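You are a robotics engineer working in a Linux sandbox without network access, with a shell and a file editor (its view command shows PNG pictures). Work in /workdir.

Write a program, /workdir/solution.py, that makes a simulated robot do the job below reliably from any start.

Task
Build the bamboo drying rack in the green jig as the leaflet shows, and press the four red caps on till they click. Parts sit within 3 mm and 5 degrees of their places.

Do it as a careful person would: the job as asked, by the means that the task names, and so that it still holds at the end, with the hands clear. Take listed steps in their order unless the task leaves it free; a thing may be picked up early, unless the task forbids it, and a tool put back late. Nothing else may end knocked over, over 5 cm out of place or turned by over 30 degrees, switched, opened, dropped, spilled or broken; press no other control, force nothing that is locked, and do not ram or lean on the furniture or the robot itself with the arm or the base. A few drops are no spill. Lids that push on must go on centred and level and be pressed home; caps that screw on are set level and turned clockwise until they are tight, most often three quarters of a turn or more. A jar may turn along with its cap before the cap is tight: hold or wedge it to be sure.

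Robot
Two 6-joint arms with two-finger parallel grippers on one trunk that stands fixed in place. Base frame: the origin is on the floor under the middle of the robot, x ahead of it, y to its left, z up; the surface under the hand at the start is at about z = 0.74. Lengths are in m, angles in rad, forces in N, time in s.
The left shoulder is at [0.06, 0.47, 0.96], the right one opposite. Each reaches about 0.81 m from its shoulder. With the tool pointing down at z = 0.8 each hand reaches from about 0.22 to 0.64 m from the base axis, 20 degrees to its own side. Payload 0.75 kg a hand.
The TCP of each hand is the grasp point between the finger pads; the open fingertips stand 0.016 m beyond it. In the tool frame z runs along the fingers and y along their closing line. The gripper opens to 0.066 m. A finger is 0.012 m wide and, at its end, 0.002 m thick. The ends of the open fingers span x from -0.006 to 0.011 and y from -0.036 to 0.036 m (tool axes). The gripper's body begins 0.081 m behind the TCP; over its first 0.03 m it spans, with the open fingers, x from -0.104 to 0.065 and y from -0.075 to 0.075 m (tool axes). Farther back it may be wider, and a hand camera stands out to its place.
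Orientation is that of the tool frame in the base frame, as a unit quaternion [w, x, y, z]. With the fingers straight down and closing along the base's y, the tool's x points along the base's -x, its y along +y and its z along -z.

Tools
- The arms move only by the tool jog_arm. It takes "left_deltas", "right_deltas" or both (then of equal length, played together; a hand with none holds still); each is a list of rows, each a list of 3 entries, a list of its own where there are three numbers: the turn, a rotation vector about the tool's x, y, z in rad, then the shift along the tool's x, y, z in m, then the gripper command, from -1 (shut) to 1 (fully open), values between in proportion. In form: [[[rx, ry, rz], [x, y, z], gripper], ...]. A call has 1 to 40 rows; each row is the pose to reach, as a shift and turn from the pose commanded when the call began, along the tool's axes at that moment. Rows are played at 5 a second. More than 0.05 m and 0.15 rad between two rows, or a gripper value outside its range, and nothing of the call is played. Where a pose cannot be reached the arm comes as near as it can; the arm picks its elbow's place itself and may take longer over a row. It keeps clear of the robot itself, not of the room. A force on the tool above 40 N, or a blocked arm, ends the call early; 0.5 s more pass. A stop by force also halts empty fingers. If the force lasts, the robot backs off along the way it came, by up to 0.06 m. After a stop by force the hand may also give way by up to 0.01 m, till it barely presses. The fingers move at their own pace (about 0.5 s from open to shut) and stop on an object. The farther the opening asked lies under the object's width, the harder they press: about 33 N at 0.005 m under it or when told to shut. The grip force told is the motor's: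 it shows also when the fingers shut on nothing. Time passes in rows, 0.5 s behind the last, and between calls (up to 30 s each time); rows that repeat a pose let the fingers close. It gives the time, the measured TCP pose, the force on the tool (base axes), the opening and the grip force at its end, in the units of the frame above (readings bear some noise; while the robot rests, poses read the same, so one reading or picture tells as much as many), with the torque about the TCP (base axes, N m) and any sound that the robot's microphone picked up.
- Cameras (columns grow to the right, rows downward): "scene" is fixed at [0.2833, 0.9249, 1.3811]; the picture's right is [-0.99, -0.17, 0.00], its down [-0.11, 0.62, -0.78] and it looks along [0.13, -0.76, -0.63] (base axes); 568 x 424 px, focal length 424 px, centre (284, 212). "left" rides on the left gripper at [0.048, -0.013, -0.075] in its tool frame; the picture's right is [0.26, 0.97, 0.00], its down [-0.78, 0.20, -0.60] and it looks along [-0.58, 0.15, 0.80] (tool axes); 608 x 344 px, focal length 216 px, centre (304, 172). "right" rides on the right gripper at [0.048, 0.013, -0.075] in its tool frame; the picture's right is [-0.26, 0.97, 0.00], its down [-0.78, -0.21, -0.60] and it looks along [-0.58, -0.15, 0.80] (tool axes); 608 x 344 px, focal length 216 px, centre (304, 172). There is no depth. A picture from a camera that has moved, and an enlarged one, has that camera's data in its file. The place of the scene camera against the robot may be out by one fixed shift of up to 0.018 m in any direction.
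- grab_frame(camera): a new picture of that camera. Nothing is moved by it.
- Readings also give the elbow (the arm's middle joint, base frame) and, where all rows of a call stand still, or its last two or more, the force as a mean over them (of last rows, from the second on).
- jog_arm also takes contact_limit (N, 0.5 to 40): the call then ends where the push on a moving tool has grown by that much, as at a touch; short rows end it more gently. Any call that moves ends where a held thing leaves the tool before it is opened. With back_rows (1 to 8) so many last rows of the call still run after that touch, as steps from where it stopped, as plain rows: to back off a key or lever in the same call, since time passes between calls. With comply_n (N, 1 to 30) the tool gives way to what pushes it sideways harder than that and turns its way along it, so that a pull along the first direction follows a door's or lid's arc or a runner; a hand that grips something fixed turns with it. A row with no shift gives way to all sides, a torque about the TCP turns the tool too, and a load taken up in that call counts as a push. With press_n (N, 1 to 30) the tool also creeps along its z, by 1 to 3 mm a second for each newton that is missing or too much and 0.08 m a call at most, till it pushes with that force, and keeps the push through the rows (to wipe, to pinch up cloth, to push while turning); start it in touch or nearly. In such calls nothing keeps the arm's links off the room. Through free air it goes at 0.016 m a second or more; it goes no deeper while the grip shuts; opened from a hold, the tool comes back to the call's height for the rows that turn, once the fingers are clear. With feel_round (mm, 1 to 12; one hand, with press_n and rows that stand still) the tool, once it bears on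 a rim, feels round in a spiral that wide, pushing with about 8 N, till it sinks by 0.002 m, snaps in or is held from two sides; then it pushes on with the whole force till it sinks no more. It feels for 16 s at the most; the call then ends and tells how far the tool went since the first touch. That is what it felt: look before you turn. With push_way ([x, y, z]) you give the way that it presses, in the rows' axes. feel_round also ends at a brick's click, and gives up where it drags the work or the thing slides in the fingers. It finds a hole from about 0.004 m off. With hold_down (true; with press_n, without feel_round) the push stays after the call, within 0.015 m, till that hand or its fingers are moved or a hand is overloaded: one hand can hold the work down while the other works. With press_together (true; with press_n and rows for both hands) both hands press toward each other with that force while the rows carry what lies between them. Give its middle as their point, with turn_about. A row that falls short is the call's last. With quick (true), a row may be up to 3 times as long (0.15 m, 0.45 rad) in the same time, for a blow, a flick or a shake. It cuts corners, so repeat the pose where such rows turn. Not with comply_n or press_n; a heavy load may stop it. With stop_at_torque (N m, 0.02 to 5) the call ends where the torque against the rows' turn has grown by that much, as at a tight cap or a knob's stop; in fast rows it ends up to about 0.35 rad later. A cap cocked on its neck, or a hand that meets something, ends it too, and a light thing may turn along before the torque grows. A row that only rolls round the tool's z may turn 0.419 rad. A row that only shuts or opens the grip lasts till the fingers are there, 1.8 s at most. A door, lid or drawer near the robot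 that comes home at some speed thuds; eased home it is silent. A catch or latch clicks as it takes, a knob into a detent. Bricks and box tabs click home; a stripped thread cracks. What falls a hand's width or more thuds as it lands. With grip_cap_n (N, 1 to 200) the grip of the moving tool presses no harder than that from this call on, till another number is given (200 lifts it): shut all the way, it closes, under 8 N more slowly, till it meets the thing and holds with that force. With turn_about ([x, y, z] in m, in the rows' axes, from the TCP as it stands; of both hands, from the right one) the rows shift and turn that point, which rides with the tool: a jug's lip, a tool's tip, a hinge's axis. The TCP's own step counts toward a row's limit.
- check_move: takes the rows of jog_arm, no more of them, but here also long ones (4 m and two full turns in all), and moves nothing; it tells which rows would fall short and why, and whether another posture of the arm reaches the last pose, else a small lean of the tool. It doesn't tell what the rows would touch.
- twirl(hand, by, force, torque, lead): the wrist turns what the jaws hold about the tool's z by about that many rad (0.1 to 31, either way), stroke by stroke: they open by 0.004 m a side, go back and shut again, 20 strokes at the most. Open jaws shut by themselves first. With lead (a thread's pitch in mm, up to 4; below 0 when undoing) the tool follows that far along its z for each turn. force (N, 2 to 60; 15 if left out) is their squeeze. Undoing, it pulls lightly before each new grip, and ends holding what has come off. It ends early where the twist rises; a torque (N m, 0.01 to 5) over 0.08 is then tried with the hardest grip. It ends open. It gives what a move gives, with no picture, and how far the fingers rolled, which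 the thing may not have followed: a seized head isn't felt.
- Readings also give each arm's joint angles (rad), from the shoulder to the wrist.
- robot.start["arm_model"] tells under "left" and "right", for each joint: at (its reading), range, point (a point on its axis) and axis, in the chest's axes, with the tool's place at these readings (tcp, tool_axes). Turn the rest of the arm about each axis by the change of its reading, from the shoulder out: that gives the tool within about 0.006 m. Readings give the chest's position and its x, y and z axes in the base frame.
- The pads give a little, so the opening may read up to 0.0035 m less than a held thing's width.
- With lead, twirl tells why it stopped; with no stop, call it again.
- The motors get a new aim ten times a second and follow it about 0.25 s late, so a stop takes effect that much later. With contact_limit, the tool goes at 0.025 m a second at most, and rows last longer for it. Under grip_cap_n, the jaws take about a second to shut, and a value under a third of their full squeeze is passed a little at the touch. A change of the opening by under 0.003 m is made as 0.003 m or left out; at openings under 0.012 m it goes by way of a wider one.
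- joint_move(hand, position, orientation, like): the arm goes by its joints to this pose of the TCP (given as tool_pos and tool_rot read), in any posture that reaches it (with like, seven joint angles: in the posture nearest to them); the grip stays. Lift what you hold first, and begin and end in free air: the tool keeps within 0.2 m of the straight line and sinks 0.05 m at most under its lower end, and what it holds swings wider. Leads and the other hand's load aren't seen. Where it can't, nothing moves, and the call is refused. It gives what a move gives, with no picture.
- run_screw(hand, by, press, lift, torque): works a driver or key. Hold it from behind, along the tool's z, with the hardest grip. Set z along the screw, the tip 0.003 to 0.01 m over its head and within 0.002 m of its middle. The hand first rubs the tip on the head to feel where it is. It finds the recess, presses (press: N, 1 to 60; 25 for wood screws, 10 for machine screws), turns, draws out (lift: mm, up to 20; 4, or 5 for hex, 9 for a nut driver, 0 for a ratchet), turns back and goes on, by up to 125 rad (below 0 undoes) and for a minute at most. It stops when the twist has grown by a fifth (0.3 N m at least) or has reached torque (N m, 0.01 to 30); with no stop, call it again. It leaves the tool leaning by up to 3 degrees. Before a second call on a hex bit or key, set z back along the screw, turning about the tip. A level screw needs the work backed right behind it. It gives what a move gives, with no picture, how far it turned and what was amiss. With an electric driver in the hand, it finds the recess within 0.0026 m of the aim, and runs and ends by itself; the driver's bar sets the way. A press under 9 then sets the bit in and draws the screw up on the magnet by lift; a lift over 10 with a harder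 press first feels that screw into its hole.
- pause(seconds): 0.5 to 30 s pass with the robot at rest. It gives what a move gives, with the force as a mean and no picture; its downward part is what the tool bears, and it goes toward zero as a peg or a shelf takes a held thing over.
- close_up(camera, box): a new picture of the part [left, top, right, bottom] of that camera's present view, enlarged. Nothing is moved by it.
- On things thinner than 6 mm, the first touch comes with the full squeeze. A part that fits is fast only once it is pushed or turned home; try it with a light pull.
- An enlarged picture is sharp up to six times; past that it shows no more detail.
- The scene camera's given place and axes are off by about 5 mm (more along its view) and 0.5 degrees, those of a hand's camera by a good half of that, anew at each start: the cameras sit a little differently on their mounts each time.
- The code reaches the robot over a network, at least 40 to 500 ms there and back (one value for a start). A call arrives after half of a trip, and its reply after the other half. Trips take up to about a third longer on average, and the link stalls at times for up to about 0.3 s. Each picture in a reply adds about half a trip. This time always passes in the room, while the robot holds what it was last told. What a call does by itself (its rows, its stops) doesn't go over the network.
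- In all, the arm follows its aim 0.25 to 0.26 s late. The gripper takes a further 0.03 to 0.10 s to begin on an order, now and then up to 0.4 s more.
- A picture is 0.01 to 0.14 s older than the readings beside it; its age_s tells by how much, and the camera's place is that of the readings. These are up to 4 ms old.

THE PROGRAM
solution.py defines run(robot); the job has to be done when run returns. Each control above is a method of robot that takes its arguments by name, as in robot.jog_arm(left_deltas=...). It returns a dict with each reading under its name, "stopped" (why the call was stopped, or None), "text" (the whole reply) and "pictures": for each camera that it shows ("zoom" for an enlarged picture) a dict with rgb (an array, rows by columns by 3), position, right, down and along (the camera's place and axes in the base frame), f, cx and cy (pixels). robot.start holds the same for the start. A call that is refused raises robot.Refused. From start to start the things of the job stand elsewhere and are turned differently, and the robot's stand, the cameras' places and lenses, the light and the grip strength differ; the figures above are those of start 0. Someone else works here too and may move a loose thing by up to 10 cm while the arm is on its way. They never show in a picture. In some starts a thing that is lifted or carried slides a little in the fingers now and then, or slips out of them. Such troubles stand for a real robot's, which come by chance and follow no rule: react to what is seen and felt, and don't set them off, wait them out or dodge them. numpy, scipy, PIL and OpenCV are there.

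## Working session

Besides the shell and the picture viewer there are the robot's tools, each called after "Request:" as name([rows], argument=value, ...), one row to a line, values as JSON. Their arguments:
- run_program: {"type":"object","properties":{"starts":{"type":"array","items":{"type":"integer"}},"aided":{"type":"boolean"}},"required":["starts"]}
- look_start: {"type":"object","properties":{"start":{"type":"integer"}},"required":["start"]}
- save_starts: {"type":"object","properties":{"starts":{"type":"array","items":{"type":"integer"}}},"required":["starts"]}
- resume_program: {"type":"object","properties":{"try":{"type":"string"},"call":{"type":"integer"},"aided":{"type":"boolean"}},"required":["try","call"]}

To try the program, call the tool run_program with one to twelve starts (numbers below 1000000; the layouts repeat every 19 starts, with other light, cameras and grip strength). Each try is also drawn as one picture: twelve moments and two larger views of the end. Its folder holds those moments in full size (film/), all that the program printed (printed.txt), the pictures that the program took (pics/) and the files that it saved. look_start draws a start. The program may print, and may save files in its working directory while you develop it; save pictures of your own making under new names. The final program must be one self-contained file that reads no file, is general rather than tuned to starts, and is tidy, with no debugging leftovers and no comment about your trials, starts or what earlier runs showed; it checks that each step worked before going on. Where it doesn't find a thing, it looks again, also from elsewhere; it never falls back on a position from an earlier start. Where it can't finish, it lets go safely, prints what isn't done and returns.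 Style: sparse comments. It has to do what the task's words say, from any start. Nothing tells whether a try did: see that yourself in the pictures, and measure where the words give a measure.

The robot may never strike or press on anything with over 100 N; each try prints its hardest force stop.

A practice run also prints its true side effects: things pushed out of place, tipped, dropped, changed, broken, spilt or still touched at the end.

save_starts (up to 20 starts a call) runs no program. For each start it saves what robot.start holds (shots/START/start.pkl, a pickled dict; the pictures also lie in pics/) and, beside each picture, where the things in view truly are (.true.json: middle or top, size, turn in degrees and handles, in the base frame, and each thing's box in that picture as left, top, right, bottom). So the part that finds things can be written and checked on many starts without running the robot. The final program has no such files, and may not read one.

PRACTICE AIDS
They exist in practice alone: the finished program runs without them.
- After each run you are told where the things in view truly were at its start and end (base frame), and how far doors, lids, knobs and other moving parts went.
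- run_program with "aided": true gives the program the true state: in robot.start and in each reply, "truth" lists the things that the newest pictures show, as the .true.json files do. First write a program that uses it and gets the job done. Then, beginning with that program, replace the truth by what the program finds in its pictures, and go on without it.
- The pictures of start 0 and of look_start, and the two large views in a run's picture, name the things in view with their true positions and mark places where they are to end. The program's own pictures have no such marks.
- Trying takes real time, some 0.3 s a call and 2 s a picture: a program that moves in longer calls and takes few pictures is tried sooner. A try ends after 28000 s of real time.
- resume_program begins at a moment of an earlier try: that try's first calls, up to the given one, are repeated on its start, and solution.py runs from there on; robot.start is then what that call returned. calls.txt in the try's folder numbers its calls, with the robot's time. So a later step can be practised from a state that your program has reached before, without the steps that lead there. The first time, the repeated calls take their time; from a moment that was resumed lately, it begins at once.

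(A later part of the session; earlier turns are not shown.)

Request:
run_program(starts=[5035,5036,5037,5039,5041,5043,5045,5048,5049,5050,5052,5053])

```text
start 5035: the program ran to its end; ended at 1441 s after 1062 calls; force stops 0; side effects: none; picture: runs/070_start5035/film.png
truly, at the start (base frame, m): dowelled foot middle [0.515, 0.218, 0.767], turned 1.0 degrees; notched rail middle [0.383, 0.369, 0.748], turned -5.0 degrees; green cover strip middle [0.389, 0.441, 0.744], turned 4.0 degrees; dowelled foot middle [0.513, -0.012, 0.767], turned 2.0 degrees; notched rail middle [0.581, 0.332, 0.748], turned -97.0 degrees; green cover strip middle [0.388, 0.553, 0.756], turned -5.0 degrees; bamboo slat middle [0.373, -0.027, 0.756], turned 3.0 degrees; bamboo slat middle [0.378, -0.089, 0.756], turned -2.0 degrees; bamboo slat middle [0.359, -0.16, 0.756], turned 3.0 degrees; bamboo slat middle [0.367, -0.209, 0.756], turned 1.0 degrees; bamboo slat middle [0.355, -0.275, 0.756], turned -5.0 degrees; dowel cap middle [0.587, 0.136, 0.749], turned 10.0 degrees; dowel cap middle [0.504, -0.227, 0.749], turned -56.0 degrees; dowel cap middle [0.589, -0.096, 0.749], turned -69.0 degrees; dowel cap middle [0.606, -0.239, 0.749], turned -107.0 degrees; red cracker pack middle [0.31, -0.375, 0.75], turned -2.0 degrees
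truly, at the end (base frame, m): dowelled foot middle [0.36, 0.042, 0.779], turned 90.0 degrees; notched rail middle [0.435, 0.164, 0.778], turned -90.0 degrees; green cover strip middle [0.435, 0.164, 0.79], turned -90.0 degrees; dowelled foot middle [0.36, 0.287, 0.779], turned -90.0 degrees; notched rail middle [0.285, 0.164, 0.778], turned -90.0 degrees; green cover strip middle [0.284, 0.164, 0.79], turned -90.0 degrees; bamboo slat middle [0.361, 0.248, 0.782], turned 0.0 degrees; bamboo slat middle [0.359, 0.206, 0.782], turned 0.0 degrees; bamboo slat middle [0.36, 0.164, 0.782], turned 0.0 degrees; bamboo slat middle [0.36, 0.123, 0.782], turned 0.0 degrees; bamboo slat middle [0.36, 0.08, 0.782], turned 0.0 degrees; dowel cap middle [0.435, 0.286, 0.803], turned 17.0 degrees; dowel cap middle [0.285, 0.042, 0.803], turned -73.0 degrees; dowel cap middle [0.285, 0.287, 0.803], turned 0.0 degrees; dowel cap middle [0.435, 0.042, 0.803], turned -99.0 degrees; red cracker pack middle [0.31, -0.375, 0.75], turned -2.0 degrees
1441 The rack is built.
cpu 137

start 5036: the program ran to its end; ended at 1965 s after 1161 calls; force stops 0; side effects: none; picture: runs/070_start5036/film.png
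truly, at the start (base frame, m): dowelled foot middle [0.644, 0.194, 0.767], turned -27.0 degrees; notched rail middle [0.428, 0.322, 0.748], turned -1.0 degrees; green cover strip middle [0.435, 0.437, 0.756], turned 0.0 degrees; dowelled foot middle [0.591, -0.06, 0.767], turned -33.0 degrees; notched rail middle [0.499, 0.378, 0.748], turned 3.0 degrees; green cover strip middle [0.538, 0.509, 0.755], turned -8.0 degrees; bamboo slat middle [0.392, -0.093, 0.756], turned 4.0 degrees; bamboo slat middle [0.405, -0.143, 0.756], turned 1.0 degrees; bamboo slat middle [0.366, -0.195, 0.756], turned -2.0 degrees; bamboo slat middle [0.401, -0.25, 0.756], turned 7.0 degrees; bamboo slat middle [0.404, -0.308, 0.756], turned -1.0 degrees; dowel cap middle [0.527, -0.182, 0.749], turned 7.0 degrees; dowel cap middle [0.583, -0.253, 0.749], turned -42.0 degrees; dowel cap middle [0.549, -0.296, 0.749], turned -141.0 degrees; dowel cap middle [0.643, -0.18, 0.749], turned -42.0 degrees; red cracker pack middle [0.36, -0.425, 0.75], turned -2.0 degrees
truly, at the end (base frame, m): dowelled foot middle [0.409, 0.237, 0.779], turned -90.0 degrees; notched rail middle [0.335, 0.115, 0.778], turned -90.0 degrees; green cover strip middle [0.484, 0.114, 0.79], turned -90.0 degrees; dowelled foot middle [0.409, -0.008, 0.779], turned -90.0 degrees; notched rail middle [0.484, 0.114, 0.778], turned -90.0 degrees; green cover strip middle [0.334, 0.114, 0.79], turned -90.0 degrees; bamboo slat middle [0.41, 0.198, 0.782], turned 0.0 degrees; bamboo slat middle [0.409, 0.157, 0.782], turned 0.0 degrees; bamboo slat middle [0.409, 0.114, 0.782], turned 0.0 degrees; bamboo slat middle [0.41, 0.073, 0.782], turned 180.0 degrees; bamboo slat middle [0.409, 0.03, 0.782], turned 0.0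 degrees; dowel cap middle [0.484, 0.237, 0.803], turned 33.0 degrees; dowel cap middle [0.484, -0.008, 0.803], turned -6.0 degrees; dowel cap middle [0.334, 0.237, 0.803], turned -34.0 degrees; red cracker pack middle [0.36, -0.425, 0.75], turned -2.0 degrees; green cracker pack middle [0.515, -0.47, 0.75], turned -87.0 degrees
278 Trouble: a foot has been moved.
1964 The rack is built.
cpu 142

start 5037: the program ran to its end; ended at 1582 s after 1125 calls; force stops 0; side effects: none; picture: runs/070_start5037/film.png
truly, at the start (base frame, m): dowelled foot middle [0.599, 0.233, 0.767], turned 171.0 degrees; notched rail middle [0.468, 0.417, 0.748], turned -5.0 degrees; green cover strip middle [0.435, 0.537, 0.756], turned 0.0 degrees; dowelled foot middle [0.682, -0.181, 0.767], turned 3.0 degrees; notched rail middle [0.409, 0.479, 0.748], turned -4.0 degrees; green cover strip middle [0.436, 0.579, 0.756], turned -1.0 degrees; bamboo slat middle [0.422, 0.023, 0.756], turned -4.0 degrees; bamboo slat middle [0.416, -0.039, 0.756], turned 1.0 degrees; bamboo slat middle [0.385, -0.092, 0.756], turned 2.0 degrees; bamboo slat middle [0.424, -0.154, 0.756], turned 6.0 degrees; bamboo slat middle [0.424, -0.212, 0.756], turned -4.0 degrees; dowel cap middle [0.62, 0.076, 0.749], turned -52.0 degrees; dowel cap middle [0.452, -0.287, 0.749], turned 157.0 degrees; dowel cap middle [0.559, -0.191, 0.749], turned -11.0 degrees; dowel cap middle [0.574, 0.101, 0.749], turned 41.0 degrees; red cracker pack middle [0.36, -0.325, 0.75], turned -2.0 degrees
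truly, at the end (base frame, m): dowelled foot middle [0.41, 0.092, 0.779], turned -90.0 degrees; notched rail middle [0.484, 0.214, 0.778], turned -90.0 degrees; green cover strip middle [0.485, 0.214, 0.79], turned -90.0 degrees; dowelled foot middle [0.409, 0.336, 0.779], turned 90.0 degrees; notched rail middle [0.335, 0.214, 0.778], turned -90.0 degrees; green cover strip middle [0.334, 0.214, 0.79], turned -90.0 degrees; bamboo slat middle [0.41, 0.298, 0.782], turned 0.0 degrees; bamboo slat middle [0.41, 0.256, 0.782], turned 0.0 degrees; bamboo slat middle [0.41, 0.214, 0.782], turned 0.0 degrees; bamboo slat middle [0.411, 0.172, 0.782], turned 0.0 degrees; bamboo slat middle [0.41, 0.13, 0.782], turned 0.0 degrees; dowel cap middle [0.334, 0.336, 0.803], turned 17.0 degrees; dowel cap middle [0.335, 0.092, 0.803], turned 139.0 degrees; dowel cap middle [0.485, 0.092, 0.803], turned 73.0 degrees; dowel cap middle [0.484, 0.337, 0.803], turned 57.0 degrees; red cracker pack middle [0.36, -0.325, 0.75], turned -2.0 degrees
truly, parts that move: noodle cracker box inner wall turns from 90 (shut) to 0 (open) degrees: -0 at the start, -0 to -0 on the way, -0 at the end; noodle cracker box right front ear turns from 90 (shut) to 0 (open) degrees: -0 at the start, -0 to -0 on the way, -0 at the end
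481 Trouble: a rail has been moved.
1582 The rack is built.
cpu 148

start 5039: the program ran to its end; ended at 1611 s after 1183 calls; force stops 0; side effects: none; picture: runs/070_start5039/film.png
truly, at the start (base frame, m): dowelled foot middle [0.622, 0.372, 0.767], turned -3.0 degrees; notched rail middle [0.477, 0.518, 0.748], turned 7.0 degrees; green cover strip middle [0.469, 0.644, 0.756], turned 0.0 degrees; dowelled foot middle [0.602, 0.133, 0.767], turned 6.0 degrees; notched rail middle [0.447, 0.585, 0.748], turned -1.0 degrees; green cover strip middle [0.435, 0.693, 0.756], turned 0.0 degrees; bamboo slat middle [0.397, 0.101, 0.756], turned -1.0 degrees; bamboo slat middle [0.38, 0.058, 0.756], turned 0.0 degrees; bamboo slat middle [0.421, 0.005, 0.756], turned -5.0 degrees; bamboo slat middle [0.387, -0.063, 0.756], turned -2.0 degrees; bamboo slat middle [0.397, -0.124, 0.756], turned 2.0 degrees; dowel cap middle [0.533, 0.082, 0.749], turned -139.0 degrees; dowel cap middle [0.583, -0.139, 0.749], turned -25.0 degrees; dowel cap middle [0.561, 0.296, 0.749], turned -66.0 degrees; dowel cap middle [0.602, -0.016, 0.749], turned 176.0 degrees; red cracker pack middle [0.36, -0.225, 0.75], turned -2.0 degrees
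truly, at the end (base frame, m): dowelled foot middle [0.41, 0.193, 0.779], turned 90.0 degrees; notched rail middle [0.485, 0.315, 0.778], turned -90.0 degrees; green cover strip middle [0.485, 0.315, 0.79], turned 90.0 degrees; dowelled foot middle [0.41, 0.436, 0.779], turned -90.0 degrees; notched rail middle [0.336, 0.315, 0.778], turned -90.0 degrees; green cover strip middle [0.335, 0.315, 0.79], turned -90.0 degrees; bamboo slat middle [0.411, 0.399, 0.782], turned 0.0 degrees; bamboo slat middle [0.41, 0.357, 0.782], turned 0.0 degrees; bamboo slat middle [0.41, 0.315, 0.782], turned 0.0 degrees; bamboo slat middle [0.411, 0.273, 0.782], turned 0.0 degrees; bamboo slat middle [0.409, 0.231, 0.782], turned 0.0 degrees; dowel cap middle [0.335, 0.436, 0.803], turned -145.0 degrees; dowel cap middle [0.335, 0.193, 0.803], turned 38.0 degrees; dowel cap middle [0.485, 0.436, 0.803], turned -27.0 degrees; dowel cap middle [0.485, 0.192, 0.803], turned -175.0 degrees; red cracker pack middle [0.36, -0.225, 0.75], turned -2.0 degrees
truly, parts that move: noodle cracker box right front ear turns from 90 (shut) to 0 (open) degrees: -0 at the start, -0 to -0 on the way, -0 at the end
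998 Trouble: a cover did not go in.
1611 The rack is built.
cpu 147

start 5041: the program ran to its end; ended at 1668 s after 1064 calls; force stops 0; side effects: none; picture: runs/070_start5041/film.png
truly, at the start (base frame, m): dowelled foot middle [0.51, 0.135, 0.767], turned 10.0 degrees; notched rail middle [0.394, 0.365, 0.748], turned 0.0 degrees; green cover strip middle [0.415, 0.469, 0.756], turned 1.0 degrees; dowelled foot middle [0.601, 0.265, 0.767], turned 165.0 degrees; notched rail middle [0.383, 0.417, 0.748], turned 1.0 degrees; green cover strip middle [0.419, 0.538, 0.756], turned 11.0 degrees; bamboo slat middle [0.399, -0.028, 0.754], turned -3.0 degrees; bamboo slat middle [0.36, -0.077, 0.756], turned -2.0 degrees; bamboo slat middle [0.469, -0.154, 0.752], turned 3.0 degrees; bamboo slat middle [0.359, -0.216, 0.756], turned -1.0 degrees; bamboo slat middle [0.438, -0.287, 0.752], turned -4.0 degrees; dowel cap middle [0.619, -0.077, 0.749], turned 89.0 degrees; dowel cap middle [0.492, -0.225, 0.749], turned -139.0 degrees; dowel cap middle [0.61, 0.075, 0.749], turned -43.0 degrees; dowel cap middle [0.627, -0.026, 0.749], turned 143.0 degrees; red cracker pack middle [0.31, -0.375, 0.75], turned -2.0 degrees
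truly, at the end (base frame, m): dowelled foot middle [0.359, 0.287, 0.779], turned 90.0 degrees; notched rail middle [0.284, 0.164, 0.778], turned -90.0 degrees; green cover strip middle [0.285, 0.164, 0.79], turned -90.0 degrees; dowelled foot middle [0.359, 0.042, 0.779], turned -90.0 degrees; notched rail middle [0.435, 0.164, 0.778], turned -90.0 degrees; green cover strip middle [0.435, 0.164, 0.79], turned -90.0 degrees; bamboo slat middle [0.36, 0.248, 0.782], turned 0.0 degrees; bamboo slat middle [0.359, 0.206, 0.782], turned 0.0 degrees; bamboo slat middle [0.36, 0.164, 0.782], turned 0.0 degrees; bamboo slat middle [0.36, 0.122, 0.782], turned 0.0 degrees; bamboo slat middle [0.359, 0.08, 0.782], turned 0.0 degrees; dowel cap middle [0.284, 0.042, 0.803], turned 104.0 degrees; dowel cap middle [0.434, 0.042, 0.803], turned -131.0 degrees; dowel cap middle [0.434, 0.287, 0.803], turned -84.0 degrees; dowel cap middle [0.284, 0.287, 0.803], turned -102.0 degrees; red cracker pack middle [0.31, -0.375, 0.75], turned -2.0 degrees
1668 The rack is built.
cpu 160

start 5043: the program ran to its end; ended at 1727 s after 1242 calls; force stops 0; side effects: none; picture: runs/070_start5043/film.png
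truly, at the start (base frame, m): dowelled foot middle [0.629, 0.348, 0.767], turned 4.0 degrees; notched rail middle [0.469, 0.52, 0.748], turned 6.0 degrees; green cover strip middle [0.433, 0.648, 0.756], turned 1.0 degrees; dowelled foot middle [0.578, 0.003, 0.767], turned 28.0 degrees; notched rail middle [0.46, 0.574, 0.748], turned 0.0 degrees; green cover strip middle [0.469, 0.726, 0.75], turned 0.0 degrees; bamboo slat middle [0.405, 0.108, 0.756], turned 0.0 degrees; bamboo slat middle [0.405, 0.054, 0.756], turned 0.0 degrees; bamboo slat middle [0.405, 0.0, 0.756], turned 0.0 degrees; bamboo slat middle [0.391, -0.055, 0.756], turned 7.0 degrees; bamboo slat middle [0.405, -0.108, 0.756], turned 0.0 degrees; dowel cap middle [0.404, 0.146, 0.749], turned 91.0 degrees; dowel cap middle [0.634, 0.17, 0.749], turned -1.0 degrees; dowel cap middle [0.323, -0.163, 0.749], turned 75.0 degrees; dowel cap middle [0.548, -0.171, 0.749], turned 88.0 degrees; red cracker pack middle [0.36, -0.225, 0.75], turned -2.0 degrees
truly, at the end (base frame, m): dowelled foot middle [0.411, 0.193, 0.779], turned 90.0 degrees; notched rail middle [0.484, 0.315, 0.778], turned -90.0 degrees; green cover strip middle [0.484, 0.315, 0.79], turned -90.0 degrees; dowelled foot middle [0.409, 0.437, 0.779], turned 90.0 degrees; notched rail middle [0.335, 0.315, 0.778], turned -90.0 degrees; green cover strip middle [0.335, 0.315, 0.79], turned 91.0 degrees; bamboo slat middle [0.409, 0.399, 0.782], turned 0.0 degrees; bamboo slat middle [0.409, 0.357, 0.782], turned 0.0 degrees; bamboo slat middle [0.41, 0.315, 0.782], turned 0.0 degrees; bamboo slat middle [0.409, 0.274, 0.782], turned 0.0 degrees; bamboo slat middle [0.409, 0.232, 0.782], turned 0.0 degrees; dowel cap middle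 [0.484, 0.437, 0.803], turned -173.0 degrees; dowel cap middle [0.334, 0.437, 0.803], turned 76.0 degrees; dowel cap middle [0.486, 0.193, 0.803], turned 65.0 degrees; dowel cap middle [0.336, 0.193, 0.803], turned 165.0 degrees; red cracker pack middle [0.36, -0.225, 0.75], turned -2.0 degrees
truly, parts that move: noodle cracker box right front ear turns from 90 (shut) to 0 (open) degrees: -0 at the start, -0 to -0 on the way, -0 at the end; noodle cracker box right side turns from 90 (shut) to 0 (open) degrees: 0 at the start, 0 to 0 on the way, 0 at the end
340 Trouble: a rail has been moved.
1253 Trouble: a cover did not go in.
1727 The rack is built.
cpu 162

start 5045: the program ran to its end; ended at 1796 s after 1281 calls; force stops 0; side effects: none; picture: runs/070_start5045/film.png
truly, at the start (base frame, m): dowelled foot middle [0.449, 0.424, 0.767], turned 99.0 degrees; notched rail middle [0.412, 0.361, 0.748], turned 1.0 degrees; green cover strip middle [0.466, 0.493, 0.756], turned 4.0 degrees; dowelled foot middle [0.564, -0.044, 0.767], turned -8.0 degrees; notched rail middle [0.637, 0.349, 0.748], turned 89.0 degrees; green cover strip middle [0.411, 0.581, 0.751], turned 8.0 degrees; bamboo slat middle [0.422, -0.057, 0.756], turned 0.0 degrees; bamboo slat middle [0.405, -0.096, 0.756], turned 0.0 degrees; bamboo slat middle [0.388, -0.153, 0.756], turned 2.0 degrees; bamboo slat middle [0.41, -0.204, 0.756], turned -5.0 degrees; bamboo slat middle [0.417, -0.298, 0.751], turned -7.0 degrees; dowel cap middle [0.382, -0.015, 0.749], turned 179.0 degrees; dowel cap middle [0.57, -0.191, 0.749], turned -26.0 degrees; dowel cap middle [0.619, -0.119, 0.749], turned -156.0 degrees; dowel cap middle [0.627, -0.227, 0.749], turned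 -23.0 degrees; red cracker pack middle [0.36, -0.375, 0.75], turned -2.0 degrees
truly, at the end (base frame, m): dowelled foot middle [0.411, 0.043, 0.779], turned 90.0 degrees; notched rail middle [0.485, 0.166, 0.778], turned -90.0 degrees; green cover strip middle [0.485, 0.166, 0.79], turned 90.0 degrees; dowelled foot middle [0.409, 0.288, 0.779], turned 90.0 degrees; notched rail middle [0.335, 0.165, 0.778], turned 90.0 degrees; green cover strip middle [0.335, 0.165, 0.79], turned -90.0 degrees; bamboo slat middle [0.409, 0.249, 0.782], turned 0.0 degrees; bamboo slat middle [0.41, 0.207, 0.782], turned 0.0 degrees; bamboo slat middle [0.41, 0.165, 0.782], turned 0.0 degrees; bamboo slat middle [0.41, 0.124, 0.782], turned 0.0 degrees; bamboo slat middle [0.411, 0.082, 0.782], turned 0.0 degrees; dowel cap middle [0.484, 0.288, 0.803], turned -125.0 degrees; dowel cap middle [0.336, 0.043, 0.803], turned -4.0 degrees; dowel cap middle [0.334, 0.288, 0.803], turned -77.0 degrees; dowel cap middle [0.486, 0.043, 0.803], turned 8.0 degrees; red cracker pack middle [0.36, -0.379, 0.75], turned 0.0 degrees
896 Trouble: a slat has been moved.
986 Trouble: the fingers did not get round a slat.
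1221 Trouble: the left arm stopped.
1796 The rack is built.
cpu 167

start 5048: the program ran to its end; ended at 2121 s after 1233 calls; force stops 0; side effects: none; picture: runs/070_start5048/film.png
truly, at the start (base frame, m): dowelled foot middle [0.612, 0.151, 0.767], turned -29.0 degrees; notched rail middle [0.413, 0.362, 0.748], turned 4.0 degrees; green cover strip middle [0.436, 0.493, 0.756], turned -1.0 degrees; dowelled foot middle [0.462, -0.304, 0.767], turned 87.0 degrees; notched rail middle [0.405, 0.424, 0.748], turned -2.0 degrees; green cover strip middle [0.507, 0.557, 0.756], turned -8.0 degrees; bamboo slat middle [0.391, -0.036, 0.756], turned -5.0 degrees; bamboo slat middle [0.405, -0.096, 0.756], turned 0.0 degrees; bamboo slat middle [0.42, -0.159, 0.756], turned -2.0 degrees; bamboo slat middle [0.48, -0.204, 0.755], turned 1.0 degrees; bamboo slat middle [0.405, -0.258, 0.756], turned 0.0 degrees; dowel cap middle [0.563, -0.009, 0.749], turned 87.0 degrees; dowel cap middle [0.543, -0.07, 0.749], turned 52.0 degrees; dowel cap middle [0.639, -0.272, 0.749], turned 92.0 degrees; dowel cap middle [0.553, -0.156, 0.749], turned 175.0 degrees; red cracker pack middle [0.36, -0.375, 0.75], turned -2.0 degrees
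truly, at the end (base frame, m): dowelled foot middle [0.409, 0.287, 0.779], turned 90.0 degrees; notched rail middle [0.335, 0.165, 0.778], turned -90.0 degrees; green cover strip middle [0.485, 0.165, 0.79], turned -90.0 degrees; dowelled foot middle [0.41, 0.043, 0.779], turned 90.0 degrees; notched rail middle [0.485, 0.165, 0.778], turned -90.0 degrees; green cover strip middle [0.335, 0.165, 0.79], turned -90.0 degrees; bamboo slat middle [0.409, 0.249, 0.782], turned 0.0 degrees; bamboo slat middle [0.409, 0.207, 0.782], turned 0.0 degrees; bamboo slat middle [0.41, 0.165, 0.782], turned 0.0 degrees; bamboo slat middle [0.41, 0.123, 0.782], turned 0.0 degrees; bamboo slat middle [0.409, 0.081, 0.782], turned 180.0 degrees; dowel cap middle [0.484, 0.287, 0.803], turned 98.0 degrees; dowel cap middle [0.334, 0.287, 0.803], turned 130.0 degrees; dowel cap middle [0.335, 0.044, 0.803], turned 121.0 degrees; dowel cap middle [0.485, 0.043, 0.803], turned -146.0 degrees; red cracker pack middle [0.36, -0.375, 0.75], turned -2.0 degrees
2121 The rack is built.
cpu 157

start 5049: the program ran to its end; ended at 1729 s after 1234 calls; force stops 0; side effects: none; picture: runs/070_start5049/film.png
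truly, at the start (base frame, m): dowelled foot middle [0.601, 0.177, 0.767], turned 8.0 degrees; notched rail middle [0.426, 0.308, 0.748], turned -1.0 degrees; green cover strip middle [0.435, 0.44, 0.756], turned 5.0 degrees; dowelled foot middle [0.596, -0.067, 0.767], turned -1.0 degrees; notched rail middle [0.509, 0.367, 0.748], turned -175.0 degrees; green cover strip middle [0.435, 0.493, 0.756], turned 0.0 degrees; bamboo slat middle [0.405, -0.092, 0.756], turned 0.0 degrees; bamboo slat middle [0.432, -0.154, 0.756], turned -1.0 degrees; bamboo slat middle [0.515, -0.204, 0.753], turned -2.0 degrees; bamboo slat middle [0.383, -0.251, 0.756], turned 2.0 degrees; bamboo slat middle [0.368, -0.34, 0.75], turned 0.0 degrees; dowel cap middle [0.745, -0.265, 0.749], turned 154.0 degrees; dowel cap middle [0.675, -0.294, 0.749], turned -38.0 degrees; dowel cap middle [0.546, 0.016, 0.749], turned -129.0 degrees; dowel cap middle [0.584, -0.247, 0.749], turned -62.0 degrees; red cracker pack middle [0.36, -0.425, 0.75], turned -2.0 degrees
truly, at the end (base frame, m): dowelled foot middle [0.41, -0.008, 0.779], turned 90.0 degrees; notched rail middle [0.335, 0.115, 0.778], turned -90.0 degrees; green cover strip middle [0.334, 0.115, 0.79], turned -90.0 degrees; dowelled foot middle [0.409, 0.237, 0.779], turned 90.0 degrees; notched rail middle [0.485, 0.114, 0.778], turned 90.0 degrees; green cover strip middle [0.485, 0.114, 0.79], turned -90.0 degrees; bamboo slat middle [0.411, 0.198, 0.782], turned 0.0 degrees; bamboo slat middle [0.41, 0.156, 0.782], turned 0.0 degrees; bamboo slat middle [0.41, 0.114, 0.782], turned 0.0 degrees; bamboo slat middle [0.409, 0.073, 0.782], turned 180.0 degrees; bamboo slat middle [0.409, 0.03, 0.782], turned 0.0 degrees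; dowel cap middle [0.335, -0.008, 0.803], turned 138.0 degrees; dowel cap middle [0.485, -0.008, 0.803], turned 17.0 degrees; dowel cap middle [0.484, 0.237, 0.803], turned -89.0 degrees; dowel cap middle [0.334, 0.237, 0.803], turned -16.0 degrees; red cracker pack middle [0.36, -0.425, 0.75], turned -2.0 degrees
truly, parts that move: noodle cracker box inner wall turns from 90 (shut) to 0 (open) degrees: -0 at the start, -0 to -0 on the way, -0 at the end
1729 The rack is built.
cpu 146

start 5050: the program ran to its end; ended at 2018 s after 1354 calls; force stops 0; side effects: none; picture: runs/070_start5050/film.png
truly, at the start (base frame, m): dowelled foot middle [0.603, 0.366, 0.767], turned 162.0 degrees; notched rail middle [0.441, 0.52, 0.748], turned 6.0 degrees; green cover strip middle [0.436, 0.641, 0.756], turned -3.0 degrees; dowelled foot middle [0.607, 0.035, 0.767], turned -5.0 degrees; notched rail middle [0.458, 0.588, 0.748], turned 1.0 degrees; green cover strip middle [0.44, 0.727, 0.75], turned 0.0 degrees; bamboo slat middle [0.398, 0.113, 0.756], turned -5.0 degrees; bamboo slat middle [0.415, 0.051, 0.756], turned 0.0 degrees; bamboo slat middle [0.413, 0.003, 0.756], turned 2.0 degrees; bamboo slat middle [0.408, -0.065, 0.756], turned 2.0 degrees; bamboo slat middle [0.379, -0.125, 0.756], turned -6.0 degrees; dowel cap middle [0.557, 0.132, 0.749], turned 35.0 degrees; dowel cap middle [0.513, -0.167, 0.749], turned 14.0 degrees; dowel cap middle [0.707, 0.145, 0.749], turned 84.0 degrees; dowel cap middle [0.546, 0.054, 0.749], turned -53.0 degrees; red cracker pack middle [0.36, -0.225, 0.75], turned -2.0 degrees
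truly, at the end (base frame, m): dowelled foot middle [0.409, 0.192, 0.779], turned 90.0 degrees; notched rail middle [0.484, 0.315, 0.778], turned -90.0 degrees; green cover strip middle [0.484, 0.314, 0.79], turned -90.0 degrees; dowelled foot middle [0.409, 0.437, 0.779], turned -90.0 degrees; notched rail middle [0.335, 0.314, 0.778], turned -90.0 degrees; green cover strip middle [0.334, 0.314, 0.79], turned -90.0 degrees; bamboo slat middle [0.409, 0.398, 0.782], turned 0.0 degrees; bamboo slat middle [0.409, 0.357, 0.782], turned 0.0 degrees; bamboo slat middle [0.409, 0.315, 0.782], turned 0.0 degrees; bamboo slat middle [0.409, 0.273, 0.782], turned 0.0 degrees; bamboo slat middle [0.41, 0.231, 0.782], turned 0.0 degrees; dowel cap middle [0.484, 0.437, 0.803], turned 67.0 degrees; dowel cap middle [0.334, 0.192, 0.803], turned -2.0 degrees; dowel cap middle [0.484, 0.192, 0.803], turned 115.0 degrees; dowel cap middle [0.334, 0.437, 0.803], turned 32.0 degrees; red cracker pack middle [0.36, -0.225, 0.75], turned -2.0 degrees
truly, parts that move: noodle cracker box right front ear turns from 90 (shut) to 0 (open) degrees: -0 at the start, -0 to -0 on the way, -0 at the end; noodle cracker box front wall turns from 90 (shut) to 0 (open) degrees: -0 at the start, -0 to -0 on the way, -0 at the end
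2018 The rack is built.
cpu 180

start 5052: the program ran to its end; ended at 825 s after 570 calls; force stops 0; side effects: none; picture: runs/070_start5052/film.png
truly, at the start (base frame, m): dowelled foot middle [0.618, 0.421, 0.767], turned -4.0 degrees; notched rail middle [0.439, 0.5, 0.748], turned -2.0 degrees; green cover strip middle [0.436, 0.643, 0.756], turned 1.0 degrees; dowelled foot middle [0.626, 0.146, 0.767], turned 1.0 degrees; notched rail middle [0.461, 0.576, 0.748], turned -6.0 degrees; green cover strip middle [0.468, 0.703, 0.756], turned 0.0 degrees; bamboo slat middle [0.405, 0.116, 0.756], turned 8.0 degrees; bamboo slat middle [0.414, 0.053, 0.756], turned -6.0 degrees; bamboo slat middle [0.463, -0.003, 0.756], turned 2.0 degrees; bamboo slat middle [0.397, -0.062, 0.756], turned -4.0 degrees; bamboo slat middle [0.384, -0.12, 0.756], turned -1.0 degrees; dowel cap middle [0.535, -0.161, 0.749], turned 58.0 degrees; dowel cap middle [0.596, -0.185, 0.749], turned 82.0 degrees; dowel cap middle [0.596, -0.032, 0.749], turned -26.0 degrees; dowel cap middle [0.554, 0.166, 0.749], turned 157.0 degrees; red cracker pack middle [0.36, -0.225, 0.75], turned -2.0 degrees
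truly, at the end (base frame, m): dowelled foot middle [0.618, 0.421, 0.767], turned -4.0 degrees; notched rail middle [0.439, 0.5, 0.748], turned -2.0 degrees; green cover strip middle [0.436, 0.643, 0.756], turned 1.0 degrees; dowelled foot middle [0.41, 0.187, 0.781], turned -90.0 degrees; notched rail middle [0.461, 0.576, 0.748], turned -6.0 degrees; green cover strip middle [0.468, 0.703, 0.756], turned 0.0 degrees; bamboo slat middle [0.405, 0.116, 0.756], turned 8.0 degrees; bamboo slat middle [0.414, 0.053, 0.756], turned -6.0 degrees; bamboo slat middle [0.463, -0.003, 0.756], turned 2.0 degrees; bamboo slat middle [0.397, -0.062, 0.756], turned -4.0 degrees; bamboo slat middle [0.384, -0.12, 0.756], turned -1.0 degrees; dowel cap middle [0.535, -0.161, 0.749], turned 58.0 degrees; dowel cap middle [0.596, -0.185, 0.749], turned 82.0 degrees; dowel cap middle [0.596, -0.032, 0.749], turned -26.0 degrees; dowel cap middle [0.554, 0.166, 0.749], turned 157.0 degrees; red cracker pack middle [0.36, -0.225, 0.75], turned -2.0 degrees
truly, parts that move: noodle cracker box right front ear turns from 90 (shut) to 0 (open) degrees: -0 at the start, -0 to -0 on the way, -0 at the end; noodle cracker box right side turns from 90 (shut) to 0 (open) degrees: 0 at the start, 0 to 0 on the way, 0 at the end
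813 Stopped: a foot could not be seated.
825 Not in place: foot, foot, rail, rail, slat, slat, slat, slat, slat, cover, cover, cap, cap, cap, cap.
cpu 115

start 5053: the program ran to its end; ended at 2183 s after 1261 calls; force stops 0; side effects: none; picture: runs/070_start5053/film.png
truly, at the start (base frame, m): dowelled foot middle [0.679, 0.225, 0.767], turned -9.0 degrees; notched rail middle [0.455, 0.362, 0.748], turned -5.0 degrees; green cover strip middle [0.482, 0.47, 0.756], turned -4.0 degrees; dowelled foot middle [0.609, -0.055, 0.767], turned -4.0 degrees; notched rail middle [0.48, 0.417, 0.748], turned -1.0 degrees; green cover strip middle [0.511, 0.584, 0.744], turned -6.0 degrees; bamboo slat middle [0.439, -0.039, 0.756], turned -6.0 degrees; bamboo slat middle [0.441, -0.092, 0.756], turned 2.0 degrees; bamboo slat middle [0.449, -0.149, 0.756], turned 2.0 degrees; bamboo slat middle [0.479, -0.202, 0.756], turned 0.0 degrees; bamboo slat middle [0.47, -0.267, 0.756], turned 1.0 degrees; dowel cap middle [0.653, 0.089, 0.749], turned 77.0 degrees; dowel cap middle [0.63, -0.321, 0.749], turned -66.0 degrees; dowel cap middle [0.639, -0.372, 0.749], turned -104.0 degrees; dowel cap middle [0.716, -0.189, 0.749], turned -35.0 degrees; red cracker pack middle [0.41, -0.375, 0.75], turned -2.0 degrees
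truly, at the end (base frame, m): dowelled foot middle [0.459, 0.288, 0.779], turned 90.0 degrees; notched rail middle [0.385, 0.165, 0.778], turned -90.0 degrees; green cover strip middle [0.535, 0.165, 0.79], turned -90.0 degrees; dowelled foot middle [0.46, 0.043, 0.779], turned 90.0 degrees; notched rail middle [0.534, 0.165, 0.778], turned -90.0 degrees; green cover strip middle [0.385, 0.165, 0.79], turned -90.0 degrees; bamboo slat middle [0.459, 0.249, 0.782], turned 0.0 degrees; bamboo slat middle [0.459, 0.207, 0.782], turned 0.0 degrees; bamboo slat middle [0.459, 0.165, 0.782], turned 0.0 degrees; bamboo slat middle [0.46, 0.123, 0.782], turned 0.0 degrees; bamboo slat middle [0.459, 0.081, 0.782], turned 0.0 degrees; dowel cap middle [0.534, 0.288, 0.803], turned 51.0 degrees; dowel cap middle [0.385, 0.043, 0.803], turned -11.0 degrees; dowel cap middle [0.535, 0.043, 0.803], turned -15.0 degrees; dowel cap middle [0.384, 0.288, 0.803], turned 76.0 degrees; red cracker pack middle [0.41, -0.375, 0.75], turned -2.0 degrees
2183 The rack is built.
cpu 150
```

```bash
cd /workdir && dev/lg.sh 070_start5052 60 330 | grep -v "hollow\|confirm cap\|confirm cover\|confirm slat\|confirm rail\|try \|adjust" | cut -c1-150 | head -110; sed -n '/def tipped/,/def press/p' dev/src/i_build.py
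```

```text
#81 confirm foot fit 50 [629.9 147.5 740.4] yaw -89.4 roll 5.8 pitch -0.0 share 0.90 shown 0.95 colour 0.91
#81 confirm foot fit 56 [624.6 421.9 741.7] yaw 86.2 roll -18.4 pitch 0.5 share 0.85 shown 0.95 colour 0.94
#81 SURVEY {'foot': 2, 'rail': 2, 'slat': 5, 'cover': 2, 'cap': 4}
#85 confirm foot fit 85 [627.9 147.5 741.9] yaw -89.7 roll 0.6 pitch 0.2 share 0.84 shown 0.95 colour 0.61
#85 WAY relay foot [627.9 147.5 741.9] yaw -89.7 roll 0.6 pitch 0.2 left cost 1.0 lean 25 at [-75. 0.2 41.9] open 0.044 -> [412.1 317.6 752.4] yaw -15
#87 pregrasp fit 92 [-0.1 0.8 -0.1] mm [0.5 0.1 -0.3] deg share 0.74 shown 0.00 colour 0.99
#87 slid 0.74/117 > 0.57/118 @-52 fit 101
#96 pregrasp fit 115 [-0. 3.2 -1.3] mm [2.5 -0. 0.2] deg share 0.87 shown 0.00 colour 0.93
#97 picked foot gap 6.7
#101 in_hand fit 138 [-1.4 2.2 -2.8] mm [3.8 0.6 0.2] deg share 0.98 n 150
#122 confirm foot fit 141 [412.2 318. 751.2] yaw -150.9 roll 1.1 pitch -0.1 share 0.80 shown 1.00 colour 0.36
#122 WAY direct foot [412.2 318. 751.2] yaw -150.9 roll 1.1 pitch -0.1 left cost 0.0 lean 0 at [-3. 0. 19.] open 0.044 -> [411.5 195.6 752.4] yaw 179.
#124 pregrasp fit 146 [-0.4 -2.1 0.6] mm [-0.7 -0. 0.1] deg share 0.77 shown 0.00 colour 0.98
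#124 slid 0.77/115 > 0.72/121 @29 fit 150
#135 pregrasp fit 169 [-0.8 -0.4 0.3] mm [-1.1 0.2 0.1] deg share 0.85 shown 0.00 colour 0.99
#135 slid 0.85/122 > 0.61/123 @-61 fit 180
#136 picked foot gap 23.0
#140 in_hand fit 192 [-0.7 0.2 0.9] mm [0.8 0.5 -0.1] deg share 0.91 n 86
#142 in_hand fit 194 [-0.3 -0.1 0.3] mm [0.1 0.2 -0.1] deg share 0.83 n 65
#142 anchor [1.2 0.6 0.3] mm [0.1 0. -0.1] deg
#151 slide [-3.9 -2.1 -0.1] [0.5 0.2 -1. ] lag 1.4 F [-4.2 0.7 1.3]
#152 slide [-0.5 -2. 1. ] [1. -0.5 -1.4] lag 4.2 F [-6. -6.5 10.7]
#153 slide [-0. -0.8 3.1] [0.7 -0.7 -1.2] lag 7.7 F [-10.7 0.1 9.4]
#154 slide [0.8 0.5 3.1] [0.5 -0.5 -1. ] lag 6.8 F [-1.4 -0.4 13.1]
#155 seated foot [-0.9 -0.8 3.1] yaw -1.0 roll -0.6 pitch -0.5 lag -2.8
#162 confirm foot fit 203 [411.8 196.9 756.2] yaw 179.2 roll -14.5 pitch -0.1 share 0.81 shown 1.00 colour 0.48
#162 VERIFY foot False [0.3 1.3 3.8] yaw 179.4 roll -14.5 pitch -0.1
#166 confirm foot fit 213 [411.8 196.8 756. ] yaw 179.2 roll -14.5 pitch -0.0 share 0.77 shown 1.00 colour 0.49
#166 VERIFY foot False [0.3 1.3 3.6] yaw 179.5 roll -14.5 pitch -0.0
#166 WAY relay foot [411.8 196.8 756. ] yaw 179.2 roll -14.5 pitch -0.0 left cost 0.0 lean 0 at [-3. 0. 19.] open 0.044 -> [412.3 367.6 752.4] yaw 164
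#168 pregrasp fit 217 [-1.1 -0.9 1.2] mm [-0.4 0.1 -0.3] deg share 0.82 shown 0.00 colour 1.00
#179 pregrasp fit 240 [-0.5 -0.2 0. ] mm [-0.3 0.2 0. ] deg share 0.82 shown 0.00 colour 0.99
#180 picked foot gap 23.0
#184 in_hand fit 263 [0.1 -1.5 -0.1] mm [0.6 -0.1 -0.3] deg share 0.79 n 64
#184 LOOSE 5 fit 264 [-3.9 1.9 2.5] mm [13.8 0.2 -0.3] deg share 0.86 n 75
#202 confirm foot fit 265 [408.4 367.7 751.7] yaw 165.3 roll 0.1 pitch -0.2 share 0.82 shown 1.00 colour 0.54
#202 WAY direct foot [408.4 367.7 751.7] yaw 165.3 roll 0.1 pitch -0.2 left cost 0.0 lean 0 at [-3. 0. 19.] open 0.044 -> [411.5 195.6 752.4] yaw 179.
#204 pregrasp fit 272 [-0.3 0. -0.1] mm [-0.3 0. 0.1] deg share 0.88 shown 0.00 colour 1.00
#215 pregrasp fit 295 [-0.6 0.1 0.1] mm [-0. 0. 0.1] deg share 0.95 shown 0.00 colour 0.98
#216 picked foot gap 23.0
#220 in_hand fit 296 [-0.6 0. -0.1] mm [0.2 0.5 -0.2] deg share 0.91 n 89
#222 in_hand fit 298 [-0.6 -0.1 -0.2] mm [-0.3 0.4 -0.2] deg share 0.89 n 85
#222 anchor [0.9 0.8 0.6] mm [0.1 0. -0.1] deg
#232 slide [-3.1 -2. 0.1] [0.4 -0.1 -1. ] lag 1.6 F [-5.6 2.1 2.5]
#233 slide [-1.5 -2.2 1.3] [1.1 -0.2 -1.3] lag 4.5 F [-6.6 -6.1 9.8]
#234 slide [-1.1 -0.8 3.3] [0.6 -0.8 -1.2] lag 8.0 F [-11. -1.2 9.9]
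#235 slide [-0.3 0.7 3.3] [0.6 -0.3 -1.1] lag 7.0 F [-3.4 1.5 11.3]
#236 seated foot [0.1 -1. 3.3] yaw -1.1 roll -0.6 pitch -0.3 lag -2.3
#243 confirm foot fit 307 [411.7 196.6 756. ] yaw 179.4 roll -14.1 pitch -0.1 share 0.82 shown 1.00 colour 0.48
#243 VERIFY foot False [0.2 1. 3.6] yaw 179.6 roll -14.1 pitch -0.1
#247 confirm foot fit 316 [411.8 196.3 755.7] yaw 179.4 roll -13.5 pitch -0.0 share 0.79 shown 1.00 colour 0.47
#247 VERIFY foot False [0.3 0.7 3.4] yaw 179.6 roll -13.5 pitch -0.0
#247 WAY relay foot [411.8 196.3 755.7] yaw 179.4 roll -13.5 pitch -0.0 left cost 0.0 lean 0 at [-3. 0. 19.] open 0.044 -> [412.3 367.6 752.4] yaw 164
#249 pregrasp fit 320 [-0.3 -0.9 0.5] mm [-0.8 0.1 -0.2] deg share 0.80 shown 0.00 colour 1.00
#261 pregrasp fit 343 [-0.4 -0.3 0.4] mm [-1. 0.1 -0.1] deg share 0.83 shown 0.00 colour 0.99
#261 slid 0.83/116 > 0.80/167 @-15 fit 344
#262 picked foot gap 23.0
#266 in_hand fit 366 [-0.3 -1.6 0.5] mm [0.9 0.2 -0.5] deg share 0.70 n 57
#266 LOOSE 5 fit 367 [-2.5 1.6 2.8] mm [13.4 0.4 -0.4] deg share 0.89 n 87
#285 confirm foot fit 369 [409.2 366.7 751.8] yaw 164.8 roll 0.7 pitch -0.0 share 0.89 shown 1.00 colour 0.53
#285 WAY direct foot [409.2 366.7 751.8] yaw 164.8 roll 0.7 pitch -0.0 left cost 0.0 lean 0 at [-3. 0. 19.] open 0.044 -> [411.5 195.6 752.4] yaw 179.
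#287 pregrasp fit 375 [-0.3 -0.3 -0.2] mm [-0.6 0. 0.1] deg share 0.91 shown 0.00 colour 1.00
#299 pregrasp fit 376 [-0.7 -0. -0.2] mm [-0.8 0.1 0.1] deg share 0.84 shown 0.00 colour 0.99
#300 picked foot gap 23.0
#304 in_hand fit 399 [-0.4 0.2 -0.1] mm [0.7 0.3 0. ] deg share 0.89 n 84
#306 in_hand fit 401 [-0.3 -0.2 -0.3] mm [-0.1 0.5 0. ] deg share 0.87 n 81
#306 anchor [1.2 0.6 0.3] mm [0.1 0. -0. ] deg
#314 slide [-4.2 -1.8 0.6] [0.4 -0. -1. ] lag 2.1 F [-5.5 0.5 1.2]
#315 slide [-1.3 -1.8 1.6] [1.2 -0.5 -1.6] lag 4.8 F [-8.2 -5.3 11.8]
#316 slide [-0.7 -0.5 3.4] [0.6 -0.7 -1.2] lag 8.1 F [-11.4 -1. 11.9]
#317 slide [0.2 0.8 3.5] [0.6 -0.3 -1.1] lag 7.2 F [-4. 2.6 12. ]
#318 seated foot [-0.3 -1. 3.5] yaw -1.1 roll -0.6 pitch -0.3 lag -1.3
#325 confirm foot fit 410 [411.7 196.6 756.1] yaw 179.4 roll -14.1 pitch -0.1 share 0.78 shown 1.00 colour 0.45
#325 VERIFY foot False [0.1 1. 3.8] yaw 179.6 roll -14.1 pitch -0.1
#329 confirm foot fit 419 [411.6 196.2 755.6] yaw 179.4 roll -13.3 pitch -0.0 share 0.80 shown 1.00 colour 0.49
#329 VERIFY foot False [0.1 0.6 3.3] yaw 179.7 roll -13.3 pitch -0.0
#329 WAY relay foot [411.6 196.2 755.6] yaw 179.4 roll -13.3 pitch -0.0 left cost 0.0 lean 0 at [-3. 0. 19.] open 0.044 -> [412.3 367.6 752.4] yaw 164
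    def tipped(self, end, held, signs):
        corner = signs * [SHAPES["foot"].length / 2, HALF_WIDTH, 0]
        return [end @ shift(*corner + signs * at * MM) @ pose(ry(signs[0] * pitch * DEG) @ rx(-signs[1] * roll * DEG))
                @ shift(*-corner) @ inv(held) for *at, roll, pitch, _, _ in SLIDE]

    def slide_in(self, arm, part, end, held):
        """Sets one corner of a foot into the pocket, slides it up to the walls and lays it flat."""
        corners = [np.array([1 if inv(held)[0, 3] > 0 else -1, side, 1]) for side in (-1, 1)]
        corner = min(corners, key=lambda signs: arm.effort(self.tipped(end, held, signs)[0]))
        arm.move(shift(z=0.006 + RUN_UP) @ self.tipped(end, held, corner)[0], pace=0.015)
        held, off = self.sight(arm, part)
        path = self.tipped(off @ end, held, corner)
        self.lower(arm, path[0])
        self.origin = None
        toward = unit((path[1] - path[0])[:3, 3] * [1, 1, 0])
        for T, (*_, push, weight) in zip(path[1:], SLIDE[1:]):
            arm.glide(arm.motor_pose(T, push * toward - [0, 0, weight])[0], (0.25, 0.5, 0.75, 1, 1))
            trace("slide", arm, T)
        return inv(off) @ arm.tool @ held

    def press(self, arm, goal):
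```

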